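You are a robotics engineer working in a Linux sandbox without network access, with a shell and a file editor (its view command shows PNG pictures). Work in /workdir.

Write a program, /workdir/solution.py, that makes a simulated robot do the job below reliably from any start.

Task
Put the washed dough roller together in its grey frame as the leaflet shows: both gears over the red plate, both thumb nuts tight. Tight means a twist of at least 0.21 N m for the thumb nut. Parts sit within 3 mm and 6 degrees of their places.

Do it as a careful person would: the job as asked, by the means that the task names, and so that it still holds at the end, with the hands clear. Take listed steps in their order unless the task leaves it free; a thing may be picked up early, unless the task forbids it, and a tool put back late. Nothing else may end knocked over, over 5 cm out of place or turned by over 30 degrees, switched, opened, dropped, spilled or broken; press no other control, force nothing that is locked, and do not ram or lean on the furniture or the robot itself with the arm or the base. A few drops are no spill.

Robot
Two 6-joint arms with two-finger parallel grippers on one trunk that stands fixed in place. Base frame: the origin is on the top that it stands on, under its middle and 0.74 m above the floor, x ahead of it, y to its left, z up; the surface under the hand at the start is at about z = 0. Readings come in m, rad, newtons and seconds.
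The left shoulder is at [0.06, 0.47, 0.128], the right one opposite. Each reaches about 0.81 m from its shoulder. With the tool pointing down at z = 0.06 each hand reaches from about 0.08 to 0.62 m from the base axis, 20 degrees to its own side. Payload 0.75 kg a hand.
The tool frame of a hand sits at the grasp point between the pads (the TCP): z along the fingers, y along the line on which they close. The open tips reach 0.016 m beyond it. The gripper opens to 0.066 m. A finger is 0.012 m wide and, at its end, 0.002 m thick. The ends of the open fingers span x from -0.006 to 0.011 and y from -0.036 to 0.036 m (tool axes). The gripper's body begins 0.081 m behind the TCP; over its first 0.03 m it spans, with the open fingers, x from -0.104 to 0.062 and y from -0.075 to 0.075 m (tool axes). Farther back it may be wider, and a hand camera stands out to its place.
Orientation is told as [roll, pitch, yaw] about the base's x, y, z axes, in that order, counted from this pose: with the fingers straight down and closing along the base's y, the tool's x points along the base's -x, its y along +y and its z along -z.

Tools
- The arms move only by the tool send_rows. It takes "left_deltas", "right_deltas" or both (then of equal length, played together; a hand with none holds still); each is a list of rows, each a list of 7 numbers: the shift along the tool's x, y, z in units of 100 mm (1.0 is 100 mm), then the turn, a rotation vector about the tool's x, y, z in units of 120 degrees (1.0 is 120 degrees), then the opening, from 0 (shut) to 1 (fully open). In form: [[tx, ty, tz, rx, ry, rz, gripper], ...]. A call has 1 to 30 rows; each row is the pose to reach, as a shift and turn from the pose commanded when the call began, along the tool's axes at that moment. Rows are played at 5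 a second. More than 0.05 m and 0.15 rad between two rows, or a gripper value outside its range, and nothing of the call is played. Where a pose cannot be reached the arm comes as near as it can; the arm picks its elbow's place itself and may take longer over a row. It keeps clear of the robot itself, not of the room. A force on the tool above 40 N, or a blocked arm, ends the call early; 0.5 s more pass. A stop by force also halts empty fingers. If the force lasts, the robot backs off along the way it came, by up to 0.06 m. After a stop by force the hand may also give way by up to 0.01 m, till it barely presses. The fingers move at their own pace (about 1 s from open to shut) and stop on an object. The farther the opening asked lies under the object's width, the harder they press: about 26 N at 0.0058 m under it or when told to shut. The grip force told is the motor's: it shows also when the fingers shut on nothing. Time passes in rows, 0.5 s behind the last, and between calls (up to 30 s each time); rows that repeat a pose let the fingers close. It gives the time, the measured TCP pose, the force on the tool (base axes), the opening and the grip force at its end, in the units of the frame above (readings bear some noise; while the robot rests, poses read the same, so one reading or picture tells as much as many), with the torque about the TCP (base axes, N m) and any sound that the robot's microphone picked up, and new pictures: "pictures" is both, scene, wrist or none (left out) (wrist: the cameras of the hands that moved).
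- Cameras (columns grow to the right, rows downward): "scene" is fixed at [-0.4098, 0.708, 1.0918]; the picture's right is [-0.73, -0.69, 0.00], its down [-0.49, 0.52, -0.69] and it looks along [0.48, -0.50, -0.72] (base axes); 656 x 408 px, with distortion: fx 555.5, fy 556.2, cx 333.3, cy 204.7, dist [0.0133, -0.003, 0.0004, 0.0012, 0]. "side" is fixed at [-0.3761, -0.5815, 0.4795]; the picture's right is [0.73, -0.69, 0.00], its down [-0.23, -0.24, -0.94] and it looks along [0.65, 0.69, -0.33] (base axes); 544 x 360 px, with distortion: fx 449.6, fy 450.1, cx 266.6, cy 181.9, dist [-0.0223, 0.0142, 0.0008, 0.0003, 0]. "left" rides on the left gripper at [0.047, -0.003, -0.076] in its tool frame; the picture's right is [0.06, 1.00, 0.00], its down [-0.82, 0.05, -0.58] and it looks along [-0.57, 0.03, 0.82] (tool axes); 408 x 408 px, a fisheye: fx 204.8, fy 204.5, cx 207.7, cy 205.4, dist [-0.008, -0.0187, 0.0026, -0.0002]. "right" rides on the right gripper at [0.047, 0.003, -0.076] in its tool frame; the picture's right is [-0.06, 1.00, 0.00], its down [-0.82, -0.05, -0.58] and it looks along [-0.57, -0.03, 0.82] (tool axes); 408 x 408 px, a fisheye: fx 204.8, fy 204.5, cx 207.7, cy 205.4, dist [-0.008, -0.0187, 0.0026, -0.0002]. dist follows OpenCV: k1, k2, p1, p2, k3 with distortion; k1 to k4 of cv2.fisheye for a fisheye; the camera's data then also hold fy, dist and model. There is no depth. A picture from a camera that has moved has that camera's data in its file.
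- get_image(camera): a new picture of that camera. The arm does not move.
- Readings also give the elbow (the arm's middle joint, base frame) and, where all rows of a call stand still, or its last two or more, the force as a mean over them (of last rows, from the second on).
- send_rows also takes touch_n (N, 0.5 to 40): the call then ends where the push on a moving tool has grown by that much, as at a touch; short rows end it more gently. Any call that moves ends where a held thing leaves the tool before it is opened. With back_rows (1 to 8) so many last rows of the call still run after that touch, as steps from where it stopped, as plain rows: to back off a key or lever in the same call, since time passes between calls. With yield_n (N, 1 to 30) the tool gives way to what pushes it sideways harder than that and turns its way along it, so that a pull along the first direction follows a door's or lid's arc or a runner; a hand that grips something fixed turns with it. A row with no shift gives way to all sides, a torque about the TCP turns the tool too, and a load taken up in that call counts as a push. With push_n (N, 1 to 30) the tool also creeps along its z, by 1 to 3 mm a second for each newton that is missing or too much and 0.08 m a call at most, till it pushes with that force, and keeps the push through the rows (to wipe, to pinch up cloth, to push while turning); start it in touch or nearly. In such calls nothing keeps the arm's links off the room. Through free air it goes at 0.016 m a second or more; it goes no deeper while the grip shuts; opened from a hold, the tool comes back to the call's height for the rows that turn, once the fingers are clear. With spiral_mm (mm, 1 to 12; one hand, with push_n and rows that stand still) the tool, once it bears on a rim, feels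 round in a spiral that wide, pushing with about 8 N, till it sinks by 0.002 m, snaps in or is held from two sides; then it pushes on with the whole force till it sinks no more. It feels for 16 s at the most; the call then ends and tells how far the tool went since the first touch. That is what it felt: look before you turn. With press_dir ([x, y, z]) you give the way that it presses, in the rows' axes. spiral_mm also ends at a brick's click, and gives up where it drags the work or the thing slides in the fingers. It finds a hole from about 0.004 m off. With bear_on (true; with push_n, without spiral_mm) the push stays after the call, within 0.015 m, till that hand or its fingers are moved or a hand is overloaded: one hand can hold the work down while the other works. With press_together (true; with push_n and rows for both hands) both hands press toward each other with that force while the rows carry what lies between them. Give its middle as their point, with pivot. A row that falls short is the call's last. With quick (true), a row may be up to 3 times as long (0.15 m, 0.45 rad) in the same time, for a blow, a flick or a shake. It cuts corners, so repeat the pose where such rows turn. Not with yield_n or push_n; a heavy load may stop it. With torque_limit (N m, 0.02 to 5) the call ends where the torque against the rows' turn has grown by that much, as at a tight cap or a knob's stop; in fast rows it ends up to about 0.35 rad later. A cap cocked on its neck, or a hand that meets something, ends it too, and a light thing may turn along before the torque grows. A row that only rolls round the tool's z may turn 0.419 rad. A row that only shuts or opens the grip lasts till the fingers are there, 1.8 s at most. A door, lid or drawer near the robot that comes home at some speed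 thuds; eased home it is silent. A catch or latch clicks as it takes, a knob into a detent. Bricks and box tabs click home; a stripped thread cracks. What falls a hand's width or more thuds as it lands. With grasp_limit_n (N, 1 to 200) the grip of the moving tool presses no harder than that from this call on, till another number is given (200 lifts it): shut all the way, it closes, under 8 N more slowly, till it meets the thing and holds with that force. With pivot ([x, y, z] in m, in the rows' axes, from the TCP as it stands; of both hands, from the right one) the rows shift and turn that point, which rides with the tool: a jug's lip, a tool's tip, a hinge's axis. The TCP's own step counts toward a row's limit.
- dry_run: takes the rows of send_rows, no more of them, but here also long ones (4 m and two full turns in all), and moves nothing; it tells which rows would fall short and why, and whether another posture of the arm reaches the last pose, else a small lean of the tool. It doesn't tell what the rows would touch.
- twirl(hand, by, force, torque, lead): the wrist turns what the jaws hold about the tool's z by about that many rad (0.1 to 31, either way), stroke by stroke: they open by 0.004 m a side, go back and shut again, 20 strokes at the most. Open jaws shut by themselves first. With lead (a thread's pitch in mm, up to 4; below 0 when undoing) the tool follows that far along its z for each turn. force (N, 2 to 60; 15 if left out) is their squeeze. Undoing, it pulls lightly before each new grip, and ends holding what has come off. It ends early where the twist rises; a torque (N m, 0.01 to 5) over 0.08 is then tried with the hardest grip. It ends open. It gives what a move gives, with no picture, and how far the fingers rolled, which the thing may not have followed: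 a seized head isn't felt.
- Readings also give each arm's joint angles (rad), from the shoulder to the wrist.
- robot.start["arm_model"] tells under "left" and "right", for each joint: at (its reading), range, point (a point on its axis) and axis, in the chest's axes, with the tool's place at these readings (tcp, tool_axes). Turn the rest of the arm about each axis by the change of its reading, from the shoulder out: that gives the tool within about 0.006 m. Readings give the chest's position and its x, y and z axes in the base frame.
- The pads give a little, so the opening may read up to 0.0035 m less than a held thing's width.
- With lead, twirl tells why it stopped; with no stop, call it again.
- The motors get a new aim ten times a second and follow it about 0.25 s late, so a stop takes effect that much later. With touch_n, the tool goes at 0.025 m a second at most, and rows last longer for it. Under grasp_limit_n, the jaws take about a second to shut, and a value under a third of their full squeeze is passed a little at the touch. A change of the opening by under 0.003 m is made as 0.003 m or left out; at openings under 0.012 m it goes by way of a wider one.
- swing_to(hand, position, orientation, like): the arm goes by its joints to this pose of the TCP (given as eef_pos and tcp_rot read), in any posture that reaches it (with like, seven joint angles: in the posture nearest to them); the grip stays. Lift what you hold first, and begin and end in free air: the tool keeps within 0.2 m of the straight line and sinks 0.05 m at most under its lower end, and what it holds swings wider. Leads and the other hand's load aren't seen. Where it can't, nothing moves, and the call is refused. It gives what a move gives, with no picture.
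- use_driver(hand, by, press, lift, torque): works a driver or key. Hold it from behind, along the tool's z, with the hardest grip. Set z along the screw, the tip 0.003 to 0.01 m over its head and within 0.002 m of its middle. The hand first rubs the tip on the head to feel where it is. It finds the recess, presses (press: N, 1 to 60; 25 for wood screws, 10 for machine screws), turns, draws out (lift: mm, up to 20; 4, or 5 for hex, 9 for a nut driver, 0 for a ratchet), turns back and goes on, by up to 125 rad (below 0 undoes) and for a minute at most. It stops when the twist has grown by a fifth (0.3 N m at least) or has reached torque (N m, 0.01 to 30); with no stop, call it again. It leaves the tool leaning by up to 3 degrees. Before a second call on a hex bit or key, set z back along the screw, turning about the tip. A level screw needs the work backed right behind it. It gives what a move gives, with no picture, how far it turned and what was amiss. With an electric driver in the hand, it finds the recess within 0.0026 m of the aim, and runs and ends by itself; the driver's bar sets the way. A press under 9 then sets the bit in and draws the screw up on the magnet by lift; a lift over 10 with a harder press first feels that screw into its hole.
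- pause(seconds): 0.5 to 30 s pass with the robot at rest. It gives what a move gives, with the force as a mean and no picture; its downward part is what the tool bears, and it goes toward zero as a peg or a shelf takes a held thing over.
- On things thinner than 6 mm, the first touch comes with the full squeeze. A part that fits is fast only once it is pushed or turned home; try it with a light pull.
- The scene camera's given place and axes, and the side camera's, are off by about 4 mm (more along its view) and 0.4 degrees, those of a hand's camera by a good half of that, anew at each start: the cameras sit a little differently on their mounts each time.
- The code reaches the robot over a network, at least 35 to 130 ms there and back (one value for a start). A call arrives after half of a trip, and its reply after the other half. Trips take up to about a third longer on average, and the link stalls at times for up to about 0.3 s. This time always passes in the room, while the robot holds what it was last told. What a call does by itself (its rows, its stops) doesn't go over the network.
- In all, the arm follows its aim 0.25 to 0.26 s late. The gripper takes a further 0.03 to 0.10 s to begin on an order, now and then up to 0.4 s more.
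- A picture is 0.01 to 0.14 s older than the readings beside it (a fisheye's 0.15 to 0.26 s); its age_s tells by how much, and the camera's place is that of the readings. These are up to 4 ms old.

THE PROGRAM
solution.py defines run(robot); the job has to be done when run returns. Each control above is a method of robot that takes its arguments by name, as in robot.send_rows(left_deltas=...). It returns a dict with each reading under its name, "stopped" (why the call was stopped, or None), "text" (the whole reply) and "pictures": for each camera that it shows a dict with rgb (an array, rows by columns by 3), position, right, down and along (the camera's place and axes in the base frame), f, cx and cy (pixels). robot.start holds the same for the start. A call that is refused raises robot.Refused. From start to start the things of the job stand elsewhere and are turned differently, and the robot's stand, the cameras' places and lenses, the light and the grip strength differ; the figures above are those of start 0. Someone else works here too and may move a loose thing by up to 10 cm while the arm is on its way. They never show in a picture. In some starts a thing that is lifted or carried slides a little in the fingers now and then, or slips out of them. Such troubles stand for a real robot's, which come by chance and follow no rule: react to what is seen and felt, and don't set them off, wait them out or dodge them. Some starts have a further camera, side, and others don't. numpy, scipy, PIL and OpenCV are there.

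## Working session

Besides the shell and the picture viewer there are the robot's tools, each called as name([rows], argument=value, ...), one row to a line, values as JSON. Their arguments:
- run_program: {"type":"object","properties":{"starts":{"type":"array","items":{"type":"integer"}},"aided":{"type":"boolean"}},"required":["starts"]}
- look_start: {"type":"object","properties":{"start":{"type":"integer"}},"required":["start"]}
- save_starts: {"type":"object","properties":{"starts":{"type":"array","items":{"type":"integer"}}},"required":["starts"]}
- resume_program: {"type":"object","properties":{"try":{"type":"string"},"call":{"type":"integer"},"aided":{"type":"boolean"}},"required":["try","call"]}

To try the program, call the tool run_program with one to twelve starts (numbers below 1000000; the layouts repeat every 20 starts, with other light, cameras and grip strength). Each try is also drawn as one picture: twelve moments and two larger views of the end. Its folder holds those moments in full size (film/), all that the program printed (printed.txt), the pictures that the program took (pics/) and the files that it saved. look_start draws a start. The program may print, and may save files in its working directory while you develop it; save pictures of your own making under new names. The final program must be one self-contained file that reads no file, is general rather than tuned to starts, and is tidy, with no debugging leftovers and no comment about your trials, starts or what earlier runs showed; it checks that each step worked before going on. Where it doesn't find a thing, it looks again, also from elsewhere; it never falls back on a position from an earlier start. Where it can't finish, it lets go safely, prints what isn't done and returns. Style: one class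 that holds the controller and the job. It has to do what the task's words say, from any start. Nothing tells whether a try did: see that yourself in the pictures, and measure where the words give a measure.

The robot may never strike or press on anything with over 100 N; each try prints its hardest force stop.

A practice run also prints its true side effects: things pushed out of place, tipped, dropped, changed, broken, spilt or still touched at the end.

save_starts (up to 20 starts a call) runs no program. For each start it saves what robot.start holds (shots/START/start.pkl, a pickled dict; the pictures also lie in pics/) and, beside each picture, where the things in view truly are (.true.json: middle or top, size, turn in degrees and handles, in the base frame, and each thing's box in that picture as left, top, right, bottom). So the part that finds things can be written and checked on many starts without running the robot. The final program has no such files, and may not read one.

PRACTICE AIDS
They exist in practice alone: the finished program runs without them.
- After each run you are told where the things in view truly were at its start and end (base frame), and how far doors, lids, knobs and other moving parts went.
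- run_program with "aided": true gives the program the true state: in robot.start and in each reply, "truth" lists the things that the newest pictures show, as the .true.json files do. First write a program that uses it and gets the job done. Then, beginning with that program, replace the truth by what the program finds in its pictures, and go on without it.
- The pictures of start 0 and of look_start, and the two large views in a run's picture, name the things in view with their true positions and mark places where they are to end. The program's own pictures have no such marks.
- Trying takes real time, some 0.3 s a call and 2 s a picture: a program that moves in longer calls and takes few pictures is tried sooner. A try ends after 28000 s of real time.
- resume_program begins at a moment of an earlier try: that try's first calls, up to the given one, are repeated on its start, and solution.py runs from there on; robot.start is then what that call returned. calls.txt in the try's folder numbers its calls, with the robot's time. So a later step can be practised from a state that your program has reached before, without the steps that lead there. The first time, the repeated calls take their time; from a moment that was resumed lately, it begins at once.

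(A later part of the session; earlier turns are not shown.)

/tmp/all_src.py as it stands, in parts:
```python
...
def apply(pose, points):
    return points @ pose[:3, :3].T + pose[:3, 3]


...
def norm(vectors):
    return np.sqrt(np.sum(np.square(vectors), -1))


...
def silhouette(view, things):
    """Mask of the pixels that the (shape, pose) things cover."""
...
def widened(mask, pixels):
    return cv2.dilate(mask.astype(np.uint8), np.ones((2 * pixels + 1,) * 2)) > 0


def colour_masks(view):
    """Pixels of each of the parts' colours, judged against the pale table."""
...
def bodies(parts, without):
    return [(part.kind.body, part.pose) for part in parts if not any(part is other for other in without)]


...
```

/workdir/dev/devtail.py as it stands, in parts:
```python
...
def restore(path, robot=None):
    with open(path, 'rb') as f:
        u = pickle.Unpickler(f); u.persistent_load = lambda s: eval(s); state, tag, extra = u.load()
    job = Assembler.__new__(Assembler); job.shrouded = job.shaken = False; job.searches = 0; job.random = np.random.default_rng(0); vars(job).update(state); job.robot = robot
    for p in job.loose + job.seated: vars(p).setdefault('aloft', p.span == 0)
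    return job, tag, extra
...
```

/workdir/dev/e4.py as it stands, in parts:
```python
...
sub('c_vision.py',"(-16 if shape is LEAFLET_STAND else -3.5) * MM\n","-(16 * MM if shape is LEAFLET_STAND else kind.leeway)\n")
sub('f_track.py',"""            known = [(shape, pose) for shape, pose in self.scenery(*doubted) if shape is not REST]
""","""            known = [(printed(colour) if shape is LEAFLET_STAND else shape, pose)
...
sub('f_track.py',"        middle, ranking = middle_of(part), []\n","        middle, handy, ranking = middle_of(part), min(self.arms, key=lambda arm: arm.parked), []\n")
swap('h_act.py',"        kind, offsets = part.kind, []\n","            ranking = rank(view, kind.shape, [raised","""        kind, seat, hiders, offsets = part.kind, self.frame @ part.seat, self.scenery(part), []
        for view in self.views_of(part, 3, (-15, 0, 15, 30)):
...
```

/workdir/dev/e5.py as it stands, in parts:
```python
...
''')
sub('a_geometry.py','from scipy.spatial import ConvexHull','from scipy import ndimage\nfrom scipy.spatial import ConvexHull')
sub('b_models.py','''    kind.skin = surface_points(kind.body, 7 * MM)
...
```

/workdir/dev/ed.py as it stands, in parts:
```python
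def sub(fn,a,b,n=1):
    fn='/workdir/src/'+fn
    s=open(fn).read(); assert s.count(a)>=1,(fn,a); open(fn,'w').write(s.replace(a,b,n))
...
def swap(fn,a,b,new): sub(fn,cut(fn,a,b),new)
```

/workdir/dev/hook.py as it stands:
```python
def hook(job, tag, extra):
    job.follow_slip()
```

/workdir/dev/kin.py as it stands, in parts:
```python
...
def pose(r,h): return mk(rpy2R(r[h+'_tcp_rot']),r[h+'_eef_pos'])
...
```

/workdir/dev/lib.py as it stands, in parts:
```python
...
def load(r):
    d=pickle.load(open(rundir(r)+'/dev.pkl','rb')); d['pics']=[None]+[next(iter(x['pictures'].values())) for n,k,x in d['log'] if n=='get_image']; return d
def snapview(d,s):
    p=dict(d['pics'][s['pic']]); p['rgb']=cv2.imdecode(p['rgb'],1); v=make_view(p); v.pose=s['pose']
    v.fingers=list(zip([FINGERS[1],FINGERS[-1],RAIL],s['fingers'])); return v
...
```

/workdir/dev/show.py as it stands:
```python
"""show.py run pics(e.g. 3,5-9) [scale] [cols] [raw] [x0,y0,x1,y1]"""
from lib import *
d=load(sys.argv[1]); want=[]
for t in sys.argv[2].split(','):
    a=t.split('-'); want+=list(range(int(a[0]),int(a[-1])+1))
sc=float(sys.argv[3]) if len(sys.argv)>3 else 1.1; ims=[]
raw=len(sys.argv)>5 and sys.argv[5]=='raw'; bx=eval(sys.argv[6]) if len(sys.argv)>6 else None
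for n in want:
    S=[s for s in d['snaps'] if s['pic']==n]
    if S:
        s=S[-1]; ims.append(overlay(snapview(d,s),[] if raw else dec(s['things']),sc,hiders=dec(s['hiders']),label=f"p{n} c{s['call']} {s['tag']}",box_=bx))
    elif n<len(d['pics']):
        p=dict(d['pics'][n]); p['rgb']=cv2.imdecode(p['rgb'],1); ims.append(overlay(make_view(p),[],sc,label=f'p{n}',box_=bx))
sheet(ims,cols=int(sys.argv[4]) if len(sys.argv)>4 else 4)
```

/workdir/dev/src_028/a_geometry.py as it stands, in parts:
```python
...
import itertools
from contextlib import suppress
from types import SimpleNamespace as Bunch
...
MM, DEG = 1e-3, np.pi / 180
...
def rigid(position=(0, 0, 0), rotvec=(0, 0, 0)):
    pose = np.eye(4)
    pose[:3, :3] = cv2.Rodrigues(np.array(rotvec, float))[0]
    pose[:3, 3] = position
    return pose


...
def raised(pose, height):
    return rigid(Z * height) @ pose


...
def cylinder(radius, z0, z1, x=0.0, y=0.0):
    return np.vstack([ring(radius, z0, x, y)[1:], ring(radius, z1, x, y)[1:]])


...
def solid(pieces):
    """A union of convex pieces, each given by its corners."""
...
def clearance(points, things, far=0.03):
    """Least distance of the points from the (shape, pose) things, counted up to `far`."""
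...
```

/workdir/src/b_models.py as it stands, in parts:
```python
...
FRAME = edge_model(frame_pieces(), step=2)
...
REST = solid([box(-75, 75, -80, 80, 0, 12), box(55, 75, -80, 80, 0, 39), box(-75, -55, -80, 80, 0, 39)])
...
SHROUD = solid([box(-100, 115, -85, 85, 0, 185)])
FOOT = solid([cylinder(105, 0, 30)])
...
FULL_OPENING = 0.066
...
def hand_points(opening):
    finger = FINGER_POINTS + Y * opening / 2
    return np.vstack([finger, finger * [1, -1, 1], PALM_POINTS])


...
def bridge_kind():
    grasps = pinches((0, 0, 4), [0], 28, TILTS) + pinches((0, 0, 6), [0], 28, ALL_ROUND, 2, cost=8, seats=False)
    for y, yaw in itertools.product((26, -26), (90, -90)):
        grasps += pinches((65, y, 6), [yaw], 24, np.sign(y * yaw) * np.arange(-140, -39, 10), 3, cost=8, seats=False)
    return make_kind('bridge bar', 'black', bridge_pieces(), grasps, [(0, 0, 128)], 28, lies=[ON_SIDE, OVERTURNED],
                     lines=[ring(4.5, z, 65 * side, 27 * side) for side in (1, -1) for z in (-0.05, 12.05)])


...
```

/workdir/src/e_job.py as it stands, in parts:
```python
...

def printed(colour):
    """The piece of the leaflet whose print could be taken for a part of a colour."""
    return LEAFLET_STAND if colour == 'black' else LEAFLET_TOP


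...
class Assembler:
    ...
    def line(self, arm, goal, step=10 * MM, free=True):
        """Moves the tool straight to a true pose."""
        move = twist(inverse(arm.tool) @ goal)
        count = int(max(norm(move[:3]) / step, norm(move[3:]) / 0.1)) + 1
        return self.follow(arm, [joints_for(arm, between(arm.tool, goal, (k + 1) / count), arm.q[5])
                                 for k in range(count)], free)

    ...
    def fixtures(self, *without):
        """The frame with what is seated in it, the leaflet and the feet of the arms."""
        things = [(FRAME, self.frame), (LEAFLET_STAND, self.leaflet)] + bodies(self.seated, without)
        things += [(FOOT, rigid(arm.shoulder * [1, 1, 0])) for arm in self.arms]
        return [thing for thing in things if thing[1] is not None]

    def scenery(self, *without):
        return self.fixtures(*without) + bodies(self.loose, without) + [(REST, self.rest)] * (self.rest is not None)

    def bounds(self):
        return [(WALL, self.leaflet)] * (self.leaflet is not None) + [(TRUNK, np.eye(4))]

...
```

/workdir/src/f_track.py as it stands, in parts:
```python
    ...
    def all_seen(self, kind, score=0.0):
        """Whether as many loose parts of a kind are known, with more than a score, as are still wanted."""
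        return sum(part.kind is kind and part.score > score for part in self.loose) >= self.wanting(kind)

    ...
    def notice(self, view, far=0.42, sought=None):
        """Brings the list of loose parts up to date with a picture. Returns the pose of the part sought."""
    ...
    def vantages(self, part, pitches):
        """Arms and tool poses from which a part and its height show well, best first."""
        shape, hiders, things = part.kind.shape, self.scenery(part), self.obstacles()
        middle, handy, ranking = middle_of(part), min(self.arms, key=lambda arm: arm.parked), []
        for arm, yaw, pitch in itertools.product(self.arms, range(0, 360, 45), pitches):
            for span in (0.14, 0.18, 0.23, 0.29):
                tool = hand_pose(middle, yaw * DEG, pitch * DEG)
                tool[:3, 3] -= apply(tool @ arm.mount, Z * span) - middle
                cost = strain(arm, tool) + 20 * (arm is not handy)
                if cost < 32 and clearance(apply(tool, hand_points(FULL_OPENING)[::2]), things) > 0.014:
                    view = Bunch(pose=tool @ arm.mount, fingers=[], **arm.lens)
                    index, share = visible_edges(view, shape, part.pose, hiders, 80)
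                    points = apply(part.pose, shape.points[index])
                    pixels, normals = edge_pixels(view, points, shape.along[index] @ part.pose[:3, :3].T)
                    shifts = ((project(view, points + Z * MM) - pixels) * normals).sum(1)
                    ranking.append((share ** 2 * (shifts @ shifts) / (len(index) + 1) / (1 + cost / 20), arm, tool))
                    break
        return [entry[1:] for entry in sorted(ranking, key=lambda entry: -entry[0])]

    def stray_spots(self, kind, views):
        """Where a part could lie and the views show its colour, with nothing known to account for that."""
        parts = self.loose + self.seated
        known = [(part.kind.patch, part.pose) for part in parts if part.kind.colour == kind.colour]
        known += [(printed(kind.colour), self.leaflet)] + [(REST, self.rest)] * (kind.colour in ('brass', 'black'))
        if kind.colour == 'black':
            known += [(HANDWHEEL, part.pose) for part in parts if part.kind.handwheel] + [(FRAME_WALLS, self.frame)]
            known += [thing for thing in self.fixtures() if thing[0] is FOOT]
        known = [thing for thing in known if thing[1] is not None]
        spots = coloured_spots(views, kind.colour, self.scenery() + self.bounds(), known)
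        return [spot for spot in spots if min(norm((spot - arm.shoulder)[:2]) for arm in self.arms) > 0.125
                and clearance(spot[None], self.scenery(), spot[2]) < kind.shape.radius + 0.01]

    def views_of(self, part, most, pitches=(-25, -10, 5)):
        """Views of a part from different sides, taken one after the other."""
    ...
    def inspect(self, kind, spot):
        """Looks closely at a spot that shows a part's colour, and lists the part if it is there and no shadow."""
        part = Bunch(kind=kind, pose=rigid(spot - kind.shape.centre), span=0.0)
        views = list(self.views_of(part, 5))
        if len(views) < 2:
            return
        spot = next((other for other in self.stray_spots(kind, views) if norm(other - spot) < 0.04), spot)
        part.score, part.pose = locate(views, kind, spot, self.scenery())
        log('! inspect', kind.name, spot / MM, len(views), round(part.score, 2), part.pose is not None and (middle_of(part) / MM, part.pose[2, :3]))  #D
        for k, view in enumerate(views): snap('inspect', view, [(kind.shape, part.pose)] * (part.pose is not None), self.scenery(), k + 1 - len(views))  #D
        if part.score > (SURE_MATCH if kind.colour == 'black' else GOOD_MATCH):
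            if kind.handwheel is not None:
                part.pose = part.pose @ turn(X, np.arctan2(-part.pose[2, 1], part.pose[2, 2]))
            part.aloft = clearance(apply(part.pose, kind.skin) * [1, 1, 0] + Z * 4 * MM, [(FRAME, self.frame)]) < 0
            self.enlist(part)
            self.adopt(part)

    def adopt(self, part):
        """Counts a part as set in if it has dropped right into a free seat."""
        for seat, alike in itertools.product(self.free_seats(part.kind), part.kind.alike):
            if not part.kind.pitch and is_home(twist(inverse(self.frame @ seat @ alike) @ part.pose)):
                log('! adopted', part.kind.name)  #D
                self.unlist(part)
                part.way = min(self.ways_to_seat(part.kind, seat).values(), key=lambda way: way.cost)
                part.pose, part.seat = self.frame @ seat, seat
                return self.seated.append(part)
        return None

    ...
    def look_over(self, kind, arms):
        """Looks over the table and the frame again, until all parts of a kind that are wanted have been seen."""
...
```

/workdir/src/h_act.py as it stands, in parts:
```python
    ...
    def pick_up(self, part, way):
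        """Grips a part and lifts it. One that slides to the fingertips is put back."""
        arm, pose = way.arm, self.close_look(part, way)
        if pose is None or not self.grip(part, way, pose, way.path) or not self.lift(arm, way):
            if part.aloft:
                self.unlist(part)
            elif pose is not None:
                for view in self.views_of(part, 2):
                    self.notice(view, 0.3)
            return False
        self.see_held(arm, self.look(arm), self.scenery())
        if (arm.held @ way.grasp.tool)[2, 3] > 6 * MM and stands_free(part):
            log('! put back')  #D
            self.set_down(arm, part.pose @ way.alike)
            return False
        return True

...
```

```bash
cd /workdir/dev; pkill -f t60.py; sed -i 's/np.sign(y \* yaw) \* np.arange(-140, -39, 10)/np.sign(y * yaw) * np.arange(40, 141, 10)/' ../src/b_models.py; (timeout 560 python t60.py '[6]' 1 3 > /tmp/o1 2>&1 &) ; timeout 560 python t60.py '[6]' 0 4; cat /tmp/o1
```

```text
bridge bar 1 [ 0.  1.  0.] 10S(13s) 0S(7s) 0S(5s) 10S(12s)
bridge bar 2 [ 0.  0. -1.] 10S(7s) 10S(7s) 10S(7s) 10S(9s)
bridge bar 1 [ 0.  1.  0.] 10S(24s) 0S(8s)
```

```bash
cd /workdir/dev; pkill -f t60.py; python - <<'EOF'
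from ed import *
sub('h_act.py',"""            elif pose is not None:
                for view in self.views_of(part, 2):
                    self.notice(view, 0.3)
""","""            elif pose is not None or not self.all_seen(part.kind):
                self.look_again(part)
""")
sub('f_track.py',"    def adopt(self, part):",'''    def look_again(self, part):
        """Takes a fresh look at the place of a part that couldn't be taken, and at its neighbours."""
        for view in self.views_of(part, 2):
            self.notice(view, 0.3)
        if part.kind.name in self.tumbled:
            self.inspect(part.kind, apply(part.pose, part.kind.patch.centre))

    def adopt(self, part):''')
EOF
cd ..; UNTIL=3 python build.py dev runs/030_start26/state_276_plan.pkl
```

```text
2388 lines
```

resume_program(try="030_start26", call=276, aided=true)

```text
start 26: the program ran to its end; ended at 759 s after 87 calls; force stops 0; side effects: none; picture: runs/031_start26/film.png
truly, at the start (base frame, m): lower bearing block middle [0.545, -0.217, 0.009], turned -103.0 degrees; lower bearing block middle [0.429, -0.181, 0.009], turned -144.0 degrees; middle bearing block middle [0.29, -0.11, 0.021], turned 128.0 degrees; middle bearing block middle [0.16, 0.083, 0.021], turned -41.0 degrees; upper bearing block middle [0.214, -0.084, 0.019], turned 46.0 degrees; upper bearing block middle [0.55, -0.298, 0.019], turned 37.0 degrees; handwheel roller middle [0.269, 0.346, 0.036], turned -68.0 degrees; plain roller middle [0.349, 0.388, 0.036], turned -68.0 degrees; dough chute middle [0.522, 0.35, 0.017], turned 115.0 degrees; dough chute middle [0.277, -0.217, 0.017], turned 71.0 degrees; bridge bar middle [0.458, 0.164, 0.006], turned -102.0 degrees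; thumb nut middle [0.504, 0.489, 0.008], turned 16.0 degrees; thumb nut middle [0.368, -0.214, 0.008], turned -148.0 degrees; dough roller leaflet middle [0.634, 0.07, 0.133], turned -90.0 degrees; roller rest middle [0.305, 0.376, 0.02], turned -68.0 degrees
truly, at the end (base frame, m): lower bearing block middle [0.32, 0.005, 0.039], turned -90.0 degrees; lower bearing block middle [0.32, 0.135, 0.039], turned -90.0 degrees; middle bearing block middle [0.32, 0.005, 0.069], turned 90.0 degrees; middle bearing block middle [0.32, 0.135, 0.069], turned 90.0 degrees; upper bearing block middle [0.214, -0.084, 0.019], turned 46.0 degrees; upper bearing block middle [0.55, -0.298, 0.019], turned 37.0 degrees; handwheel roller middle [0.321, 0.055, 0.048], turned -90.0 degrees; plain roller middle [0.321, 0.063, 0.089], turned -90.0 degrees; dough chute middle [0.522, 0.35, 0.017], turned 115.0 degrees; dough chute middle [0.277, -0.217, 0.017], turned 71.0 degrees; bridge bar middle [0.458, 0.164, 0.006], turned -102.0 degrees; thumb nut middle [0.504, 0.489, 0.008], turned 16.0 degrees; thumb nut middle [0.368, -0.214, 0.008], turned -148.0 degrees; roller rest middle [0.371, 0.316, 0.02], turned -67.0 degrees
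calls 363 pics 28 cpu 44
```

```bash
cd /workdir; grep -v "CHECK\|pressed\|settle\|frame 0" runs/031*/log.txt | cut -c1-170 | head -50
```

```text
276 p0  PLAN plain roller left from [ 356.8 390.9 36. ] to [ 0.6 0. ] via None cost 0.0=0.0+0.0+0.0 tilt 0 drop 0.0
278 p1    unlist plain roller [ 356.8 390.9] 0.42 0.41 0.37
278 p1    close look 0.67 [ 0. 0. 0. 0. 0. 0.] z False
295 p8    lumps [(1, ([ 466., 257., 82.])), (1, ([ 473., 264., 82.]))]
295 p8  ! inspect plain roller [ 390.9 309.3 36. ] 5 0.29 (([ 462.6, 265.2, 38.6]), ([ 0., 0., 1.]))
295 p8  NO PLAN plain roller 0 [] [17]
323 p21   lumps [(5, ([ 438., 250., 61.])), (3, ([ 428.7, 250. , 68. ])), (2, ([ 445., 250., 47.]))]
323 p21 PLAN plain roller left from [ 405.8 329.6 36. ] to [ 0.6 0. ] via None cost 9.1=9.1+0.1+0.0 tilt 27 drop 0.0
326 p22   close look 0.55 [-2.8 -5.3 0. 0. 0. 4.9] z 1.8
328 p23   close look 0.52 [ 0.3 0.1 0. 0. -0. 0.1] z 1.8
333 p23   gripped 38.8 [-0.5 -1.3 -0.7 0.2 -0. -0.1]
335 p24   held 0.72 0.78 0.92 [ 0.6 0.1 -4.3 0.1 3.1 -0.9] w 38.8
337 p25   held 0.72 0.75 0.91 [ 0.1 0. -0.1 -0.2 0. 0. ] w 38.8
339 p26   held 0.73 0.61 0.92 [ 0.1 0. -0.1 -0.4 0.1 0. ] w 38.8
343 p26   entered [-0.5 1.2 -3.3 0.6 0.3 -0. ] entry 6.0
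353 p26   seated [-0.8 -0.1 0.7 0.4 0. -0.3]
359 p27   check plain roller 0.74 0.12 0.68 0.93 [ 0.7 0.7 0.1 0.2 0.9 -0. ]
361 p28   check plain roller 0.75 0.05 0.64 0.93 [ 0.7 0.7 0.1 0.2 0.9 -0. ]
```

```bash
cd /workdir/dev; python show.py 031_start26 1,2,3,4,6,8 0.8 3; python - <<'EOF'
from lib import *
d=load('031_start26')
for i,(n,k,r) in enumerate(d['log'][:20]):
    if 'left_eef_pos' in r: print(276+i,n,np.array(r['left_eef_pos'])*1e3,np.array(r['left_ft_force']),np.array(r['right_eef_pos'])*1e3)
EOF
```

```text
276 start [ 316.4   45.1   97.4] [ 2.4 -2.3  5.8] [ 307.9 -495.   259.7]
277 send_rows [ 364.4  384.7   87.8] [ 1.5 -0.5  6.3] [ 307.9 -495.   259.7]
279 send_rows [ 358.6  423.3   71.8] [13.  -2.7  0.9] [ 307.9 -495.   259.7]
281 send_rows [ 382.7  380.2   90.3] [-10.2   4.4   0.2] [ 307.9 -495.   259.7]
282 send_rows [ 394.6  361.6   86.7] [ 2.9 -3.2 36.9] [ 307.9 -495.   259.7]
284 send_rows [ 356.7  308.1   71.1] [13.3 -6.   0. ] [ 307.9 -495.   259.7]
286 send_rows [ 424.9  311.7   91.9] [-14.1   5.4  -2.6] [ 307.9 -495.   259.7]
287 send_rows [ 432.7  312.6   83.3] [ 8.1 -3.  25.1] [ 307.9 -495.   259.7]
289 send_rows [ 388.   289.6   86.9] [13.6 -7.2  0.3] [ 307.9 -495.   259.7]
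290 send_rows [ 369.   283.    70.6] [ 1.4 -0.9  5.9] [ 307.9 -495.   259.7]
292 send_rows [ 424.8  288.4   74.1] [ 5.2 -1.7  8.4] [ 307.9 -495.   259.7]
294 send_rows [ 394.5  273.5   70.4] [13.3 -8.5 -0.9] [ 307.9 -495.   259.7]
```

View /workdir/v/a.png

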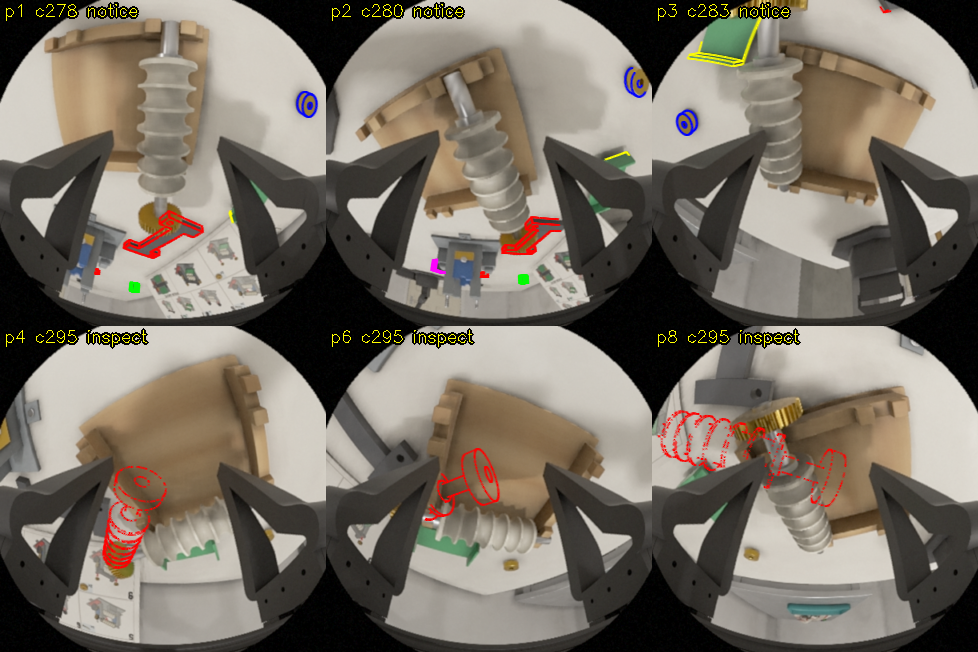

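```bash
cd /workdir/dev; grep -n "shroud" -i ../src/* devtail.py | cut -c1-170; cat > t61.py <<'EOF'
from lib import *
for run in sorted(glob.glob('/workdir/runs/02[68]_*')):
    d=load(os.path.basename(run)); f=sorted(glob.glob(run+'/state_*_plan.pkl'),key=lambda f:int(f.split('_')[-2]))[0]; job,_,_=restore(f)
    if job.rest is None: print('no rest',run); continue
    o=[]
    for s in d['snaps']:
        if s['tag']=='notice' and s['pic']<=18:
            v=snapview(d,s)
            if norm(v.pose[:3,3]-job.rest[:3,3])>.42: continue
            m=colour_masks(v); z=silhouette(v,[(REST,job.rest)])&v.free&~widened(silhouette(v,bodies(job.loose,())+[(FRAME,job.frame)]),3)
            if z.sum()>500: o.append([(m[c]&z).sum() for c in('brass','black')])
    print(np.max(o,0),end=' ')
EOF
python t61.py
```

```text
../src/b_models.py:75:SHROUD = solid([box(-100, 115, -85, 85, 0, 185)])
../src/e_job.py:76:        self.shrouded, self.shaken, self.searches = False, False, 0
../src/e_job.py:209:        return self.scenery(*without) + self.bounds() + [(SHROUD, self.frame)] * self.shrouded
../src/f_track.py:173:        self.shrouded = bool(kind.name in self.tumbled and kind.shape.radius > 0.05)
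../src/f_track.py:175:        self.shrouded = False
devtail.py:40:    job = Assembler.__new__(Assembler); job.shrouded = job.shaken = False; job.searches = 0; job.random = np.random.default_rng(0); vars(job).update(state);
devtail.py:103:            job.shrouded = False
[   0  192] [  0  50] [   6  268] [   1  159] [  21  277] [   3  344] [ 57  77] [   1  362] [   2  363] [   0  121] [   0  457] [   0  232] [   1  165] [  0  93] [   7  153] [   4  169] [   6  190] [  0  67] [   0  499] [   0  485] [   0  213] [  0  51] [   2  257] [   0  177] 
```

```bash
cd /workdir/dev; head -19 ../src/a_geometry.py; python - <<'EOF'
from ed import *
sub('a_geometry.py',"from contextlib import suppress","from contextlib import contextmanager, suppress")
sub('e_job.py',"self.shrouded, self.shaken, self.searches = False, False, 0","self.shrouds, self.shaken, self.searches = [], False, 0")
sub('e_job.py',"""self.bounds() + [(SHROUD, self.frame)] * self.shrouded
""","""self.bounds() + self.shrouds

    @contextmanager
    def keeping_off(self, spaces):
        \"\"\"Keeps the hands out of some spaces for a while.\"\"\"
        before, self.shrouds = self.shrouds, self.shrouds + spaces
        yield
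        self.shrouds = before
""")
sub('e_job.py',"def printed(colour):","""def halo(kind, spot):
    \"\"\"The space that a part may take up whose colour shows at about a spot.\"\"\"
    reach = norm(kind.shape.corners - kind.patch.centre).max()
    return solid([cylinder(reach / MM + 5, 0, (spot[2] + min(reach, 0.04)) / MM)]), rigid(spot * [1, 1, 0])


def printed(colour):""")
sub('f_track.py',"""        self.shrouded = bool(kind.name in self.tumbled and kind.shape.radius > 0.05)
        self.look_over(kind, arms)
        self.shrouded = False
""","""        with self.keeping_off([(SHROUD, self.frame)] if kind.name in self.tumbled and kind.shape.radius > 0.05 else []):
            self.look_over(kind, arms)
""")
sub('f_track.py',"""        views = list(self.views_of(part, 5))
""","""        with self.keeping_off([halo(kind, spot)]):
            views = list(self.views_of(part, 5))
""")
swap('f_track.py',"    def look_again(self, part):","    def adopt(",'''    def look_again(self, arm, part):
        """Takes a fresh look at the place of a part that couldn't be taken, and at its neighbours."""
        spot = apply(part.pose, part.kind.patch.centre)
        self.line(arm, raised(arm.tool, 0.025))
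        with self.keeping_off([halo(part.kind, spot)]):
            for view in self.views_of(part, 2):
                self.notice(view, 0.3)
        if part.kind.name in self.tumbled:
            self.inspect(part.kind, spot)

''')
sub('h_act.py',"self.look_again(part)","self.look_again(arm, part)")
sub('f_track.py',"""        known += [(printed(kind.colour), self.leaflet)] + [(REST, self.rest)] * (kind.colour in ('brass', 'black'))
""","""        known.append((printed(kind.colour), self.leaflet))
""")
sub('f_track.py',"for thing in self.fixtures() if thing[0] is FOOT]","for thing in self.scenery() if thing[0] is FOOT or thing[0] is REST]")
sub('f_track.py',"""                if cost < 32 and clearance(apply(tool, hand_points(FULL_OPENING)[::2]), things) > 0.014:
""","""                hand = apply(tool, hand_points(FULL_OPENING)[::2])
                if cost < 32 and min(clearance(hand, things), hand[:, 2].min() - 0.042) > 0.014:
""")
sub('f_track.py',"            for span in (0.14, 0.18, 0.23, 0.29):","            for span in (0.14, 0.16, 0.19, 0.23, 0.29):")
EOF
sed -i 's/job.shrouded = job.shaken = False;/job.shaken = False;/; s/            job.shrouded = False/            pass/; s/vars(job).update(state); job.robot = robot/vars(job).update(state); job.robot = robot; job.shrouds = []/' devtail.py; cd ..; UNTIL=3 python build.py dev runs/030_start26/state_276_plan.pkl
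```

```text
"""Puts the dough roller together as its leaflet shows.

Things are found by their colour and measured by laying their edge models over the pictures.
The fixed frame serves as the gauge that calibrates both arms. Every part is measured in the
hand before it is set in, and again in its place after it has been let go.
Poses are 4 x 4 matrices in the base frame; model sizes are written in millimetres.
"""
import itertools
from contextlib import suppress
from types import SimpleNamespace as Bunch

import cv2
import numpy as np
from scipy import ndimage
from scipy.spatial import ConvexHull
from scipy.spatial.transform import Rotation

cv2.setNumThreads(1)

2405 lines
```

resume_program(try="030_start26", call=276, aided=true)

```text
start 26: the program ran to its end; ended at 680 s after 54 calls; force stops 0; side effects: none; picture: runs/032_start26/film.png
truly, at the start (base frame, m): lower bearing block middle [0.545, -0.217, 0.009], turned -103.0 degrees; lower bearing block middle [0.429, -0.181, 0.009], turned -144.0 degrees; middle bearing block middle [0.29, -0.11, 0.021], turned 128.0 degrees; middle bearing block middle [0.16, 0.083, 0.021], turned -41.0 degrees; upper bearing block middle [0.214, -0.084, 0.019], turned 46.0 degrees; upper bearing block middle [0.55, -0.298, 0.019], turned 37.0 degrees; handwheel roller middle [0.269, 0.346, 0.036], turned -68.0 degrees; plain roller middle [0.349, 0.388, 0.036], turned -68.0 degrees; dough chute middle [0.522, 0.35, 0.017], turned 115.0 degrees; dough chute middle [0.277, -0.217, 0.017], turned 71.0 degrees; bridge bar middle [0.458, 0.164, 0.006], turned -102.0 degrees; thumb nut middle [0.504, 0.489, 0.008], turned 16.0 degrees; thumb nut middle [0.368, -0.214, 0.008], turned -148.0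 degrees; dough roller leaflet middle [0.634, 0.07, 0.133], turned -90.0 degrees; roller rest middle [0.305, 0.376, 0.02], turned -68.0 degrees
truly, at the end (base frame, m): lower bearing block middle [0.32, 0.135, 0.039], turned -90.0 degrees; middle bearing block middle [0.32, 0.005, 0.069], turned 90.0 degrees; middle bearing block middle [0.32, 0.135, 0.069], turned 90.0 degrees; upper bearing block middle [0.214, -0.084, 0.019], turned 46.0 degrees; upper bearing block middle [0.55, -0.298, 0.019], turned 37.0 degrees; handwheel roller middle [0.321, 0.055, 0.048], turned -90.0 degrees; plain roller middle [0.321, 0.063, 0.089], turned -90.0 degrees; dough chute middle [0.522, 0.35, 0.017], turned 115.0 degrees; dough chute middle [0.277, -0.217, 0.017], turned 71.0 degrees; bridge bar middle [0.458, 0.164, 0.006], turned -102.0 degrees; thumb nut middle [0.504, 0.489, 0.008], turned 16.0 degrees; thumb nut middle [0.368, -0.214, 0.008], turned -148.0 degrees; roller rest middle [0.316, 0.38, 0.02], turned -67.0 degrees
calls 330 pics 14 cpu 34
```

```bash
cd /workdir; grep -v "CHECK\|pressed\|settle\|frame 0" runs/032*/log.txt | cut -c1-170 | head -30
```

```text
276 p0  PLAN plain roller left from [ 356.8 390.9 36. ] to [ 0.6 0. ] via None cost 0.0=0.0+0.0+0.0 tilt 0 drop 0.0
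278 p1    unlist plain roller [ 356.8 390.9] 0.42 0.39 0.36
278 p1    close look 0.67 [ 0. 0. 0. 0. 0. 0.] z False
296 p8    lumps [(93, ([ 392.6, 306.9, 72. ])), (1, ([ 396., 306., 54.])), (1, ([ 403., 306., 47.]))]
296 p8  ! inspect plain roller [ 392.6 306.9 72. ] 5 0.72 (([ 363.3, 379.8, 49.5]), ([ 0.2, -0.1, 1. ]))
296 p8  PLAN plain roller left from [ 361. 385.3 48.5] to [ 0.6 0. ] via None cost 0.1=0.1+0.0+0.0 tilt 10 drop 0.0
298 p9    close look 0.76 [ 1.4 -1.6 -0.2 -0. -0. -0. ] z 0.7
304 p9    gripped 39.1 [-1.1 1.2 0.2 0.2 0. 0.2]
306 p10   held 0.72 0.28 0.95 [ 0.4 -0.2 -0.9 -0.1 0.5 -0.1] w 39.1
308 p11   held 0.74 0.3 0.95 [-0. 0.1 0.1 0. -0. -0. ] w 39.1
310 p12   held 0.74 0.2 0.9 [-0. 0. -0. -0.2 0. -0. ] w 39.1
312 p12   entered [-0.3 -0.4 0.5 -0.1 0.1 -0.1] entry 6.0
322 p12   seated [-0.5 0.9 0. 0.4 0.1 -0.1]
327 p13   check plain roller 0.76 0.06 0.65 0.93 [ 0.9 0.6 -0.1 -0.4 0.8 0.1]
329 p14   check plain roller 0.75 0.08 0.66 0.93 [ 0.9 0.6 -0.1 -0.7 0.8 0.1]
```

```bash
cd /workdir && ls && ls src dev runs | head -150 && wc -l src/* && cat build.py
```

```text
build.py
dev
pics
runs
shots
solution.py
src
start0
up.py
v
dev:
__pycache__
ba.py
cal0.py
cases.py
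devtail.py
e1.py
e2.py
e3.py
e4.py
e5.py
e6.py
ed.py
explib.py
final_020.py
fr3.pkl
fr3b.pkl
frames.pkl
geo.py
hook.py
kin.py
lib.py
logs.py
models.py
p1.py
p2.py
p3.py
p4.py
p5.py
p6.py
p7.py
parts0.pkl
plot.py
rol.py
shape.py
show.py
src_018
src_020
src_026
src_028
starts.pkl
sum.py
t1.py
t10.py
t11.py
t12.py
t13.py
t14.py
t15.py
t16.py
t17.py
t18.py
t19.py
t2.py
t20.py
t21.py
t22.py
t23.py
t24.py
t25.py
t26.py
t27.py
t28.py
t29.py
t3.py
t30.py
t31.py
t32.py
t4.py
t40.py
t41.py
t42.py
t43.py
t44.py
t45.py
t46.py
t47.py
t48.py
t49.py
t5.py
t50.py
t51.py
t52.py
t53.py
t54.py
t55.py
t56.py
t57.py
t58.py
t59.py
t6.py
t60.py
t61.py
t7.py
t8.py
t9.py
trim.py

runs:
002_start5
003_start0
004_start0
005_start0
005_start16
005_start9
006_start0
007_start0
008_start0
008_start10
008_start16
008_start17
009_start0
010_start0
011_start1
011_start17
011_start2
011_start3
011_start4
011_start5
011_start6
011_start7
012_start2
013_start0
013_start17
013_start2
013_start5
014_start20
014_start22
014_start28
014_start29
014_start31
014_start32
014_start33
014_start34
014_start36
014_start38
015_start36
015_start41
015_start43
015_start44
015_start45
015_start46
015_start47
015_start50
015_start55
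015_start57
015_start59
015_start76
016_start59
017_start100
   249 src/a_geometry.py
   248 src/b_models.py
   418 src/c_vision.py
   114 src/d_arms.py
   406 src/e_job.py
   221 src/f_track.py
   191 src/g_plan.py
   441 src/h_act.py
  2288 total
"""python build.py dev [state.pkl [hook]] | final"""
import sys,glob,re,os
src=''.join(open(f).read() for f in sorted(glob.glob('/workdir/src/[a-z]_*.py')))
if sys.argv[1]=='dev':
    src+=open('/workdir/dev/devtail.py').read()
    if os.environ.get('DROP'): src+=f"DROP = {os.environ['DROP']}\n"
    for k in ('ONLY','UNTIL'):
        if os.environ.get(k): src+=f"{k} = {os.environ[k]}\n"
    if len(sys.argv)>2: src+=f'RESUME = {os.path.abspath(glob.glob(sys.argv[2])[0])!r}\n'
    if len(sys.argv)>3: src+='HOOK = True\n'
else:
    src=''.join(l for l in src.splitlines(True) if not l.rstrip().endswith('#D'))
compile(src,'solution.py','exec'); open('/workdir/solution.py','w').write(src); print(len(src.splitlines()),'lines')
```

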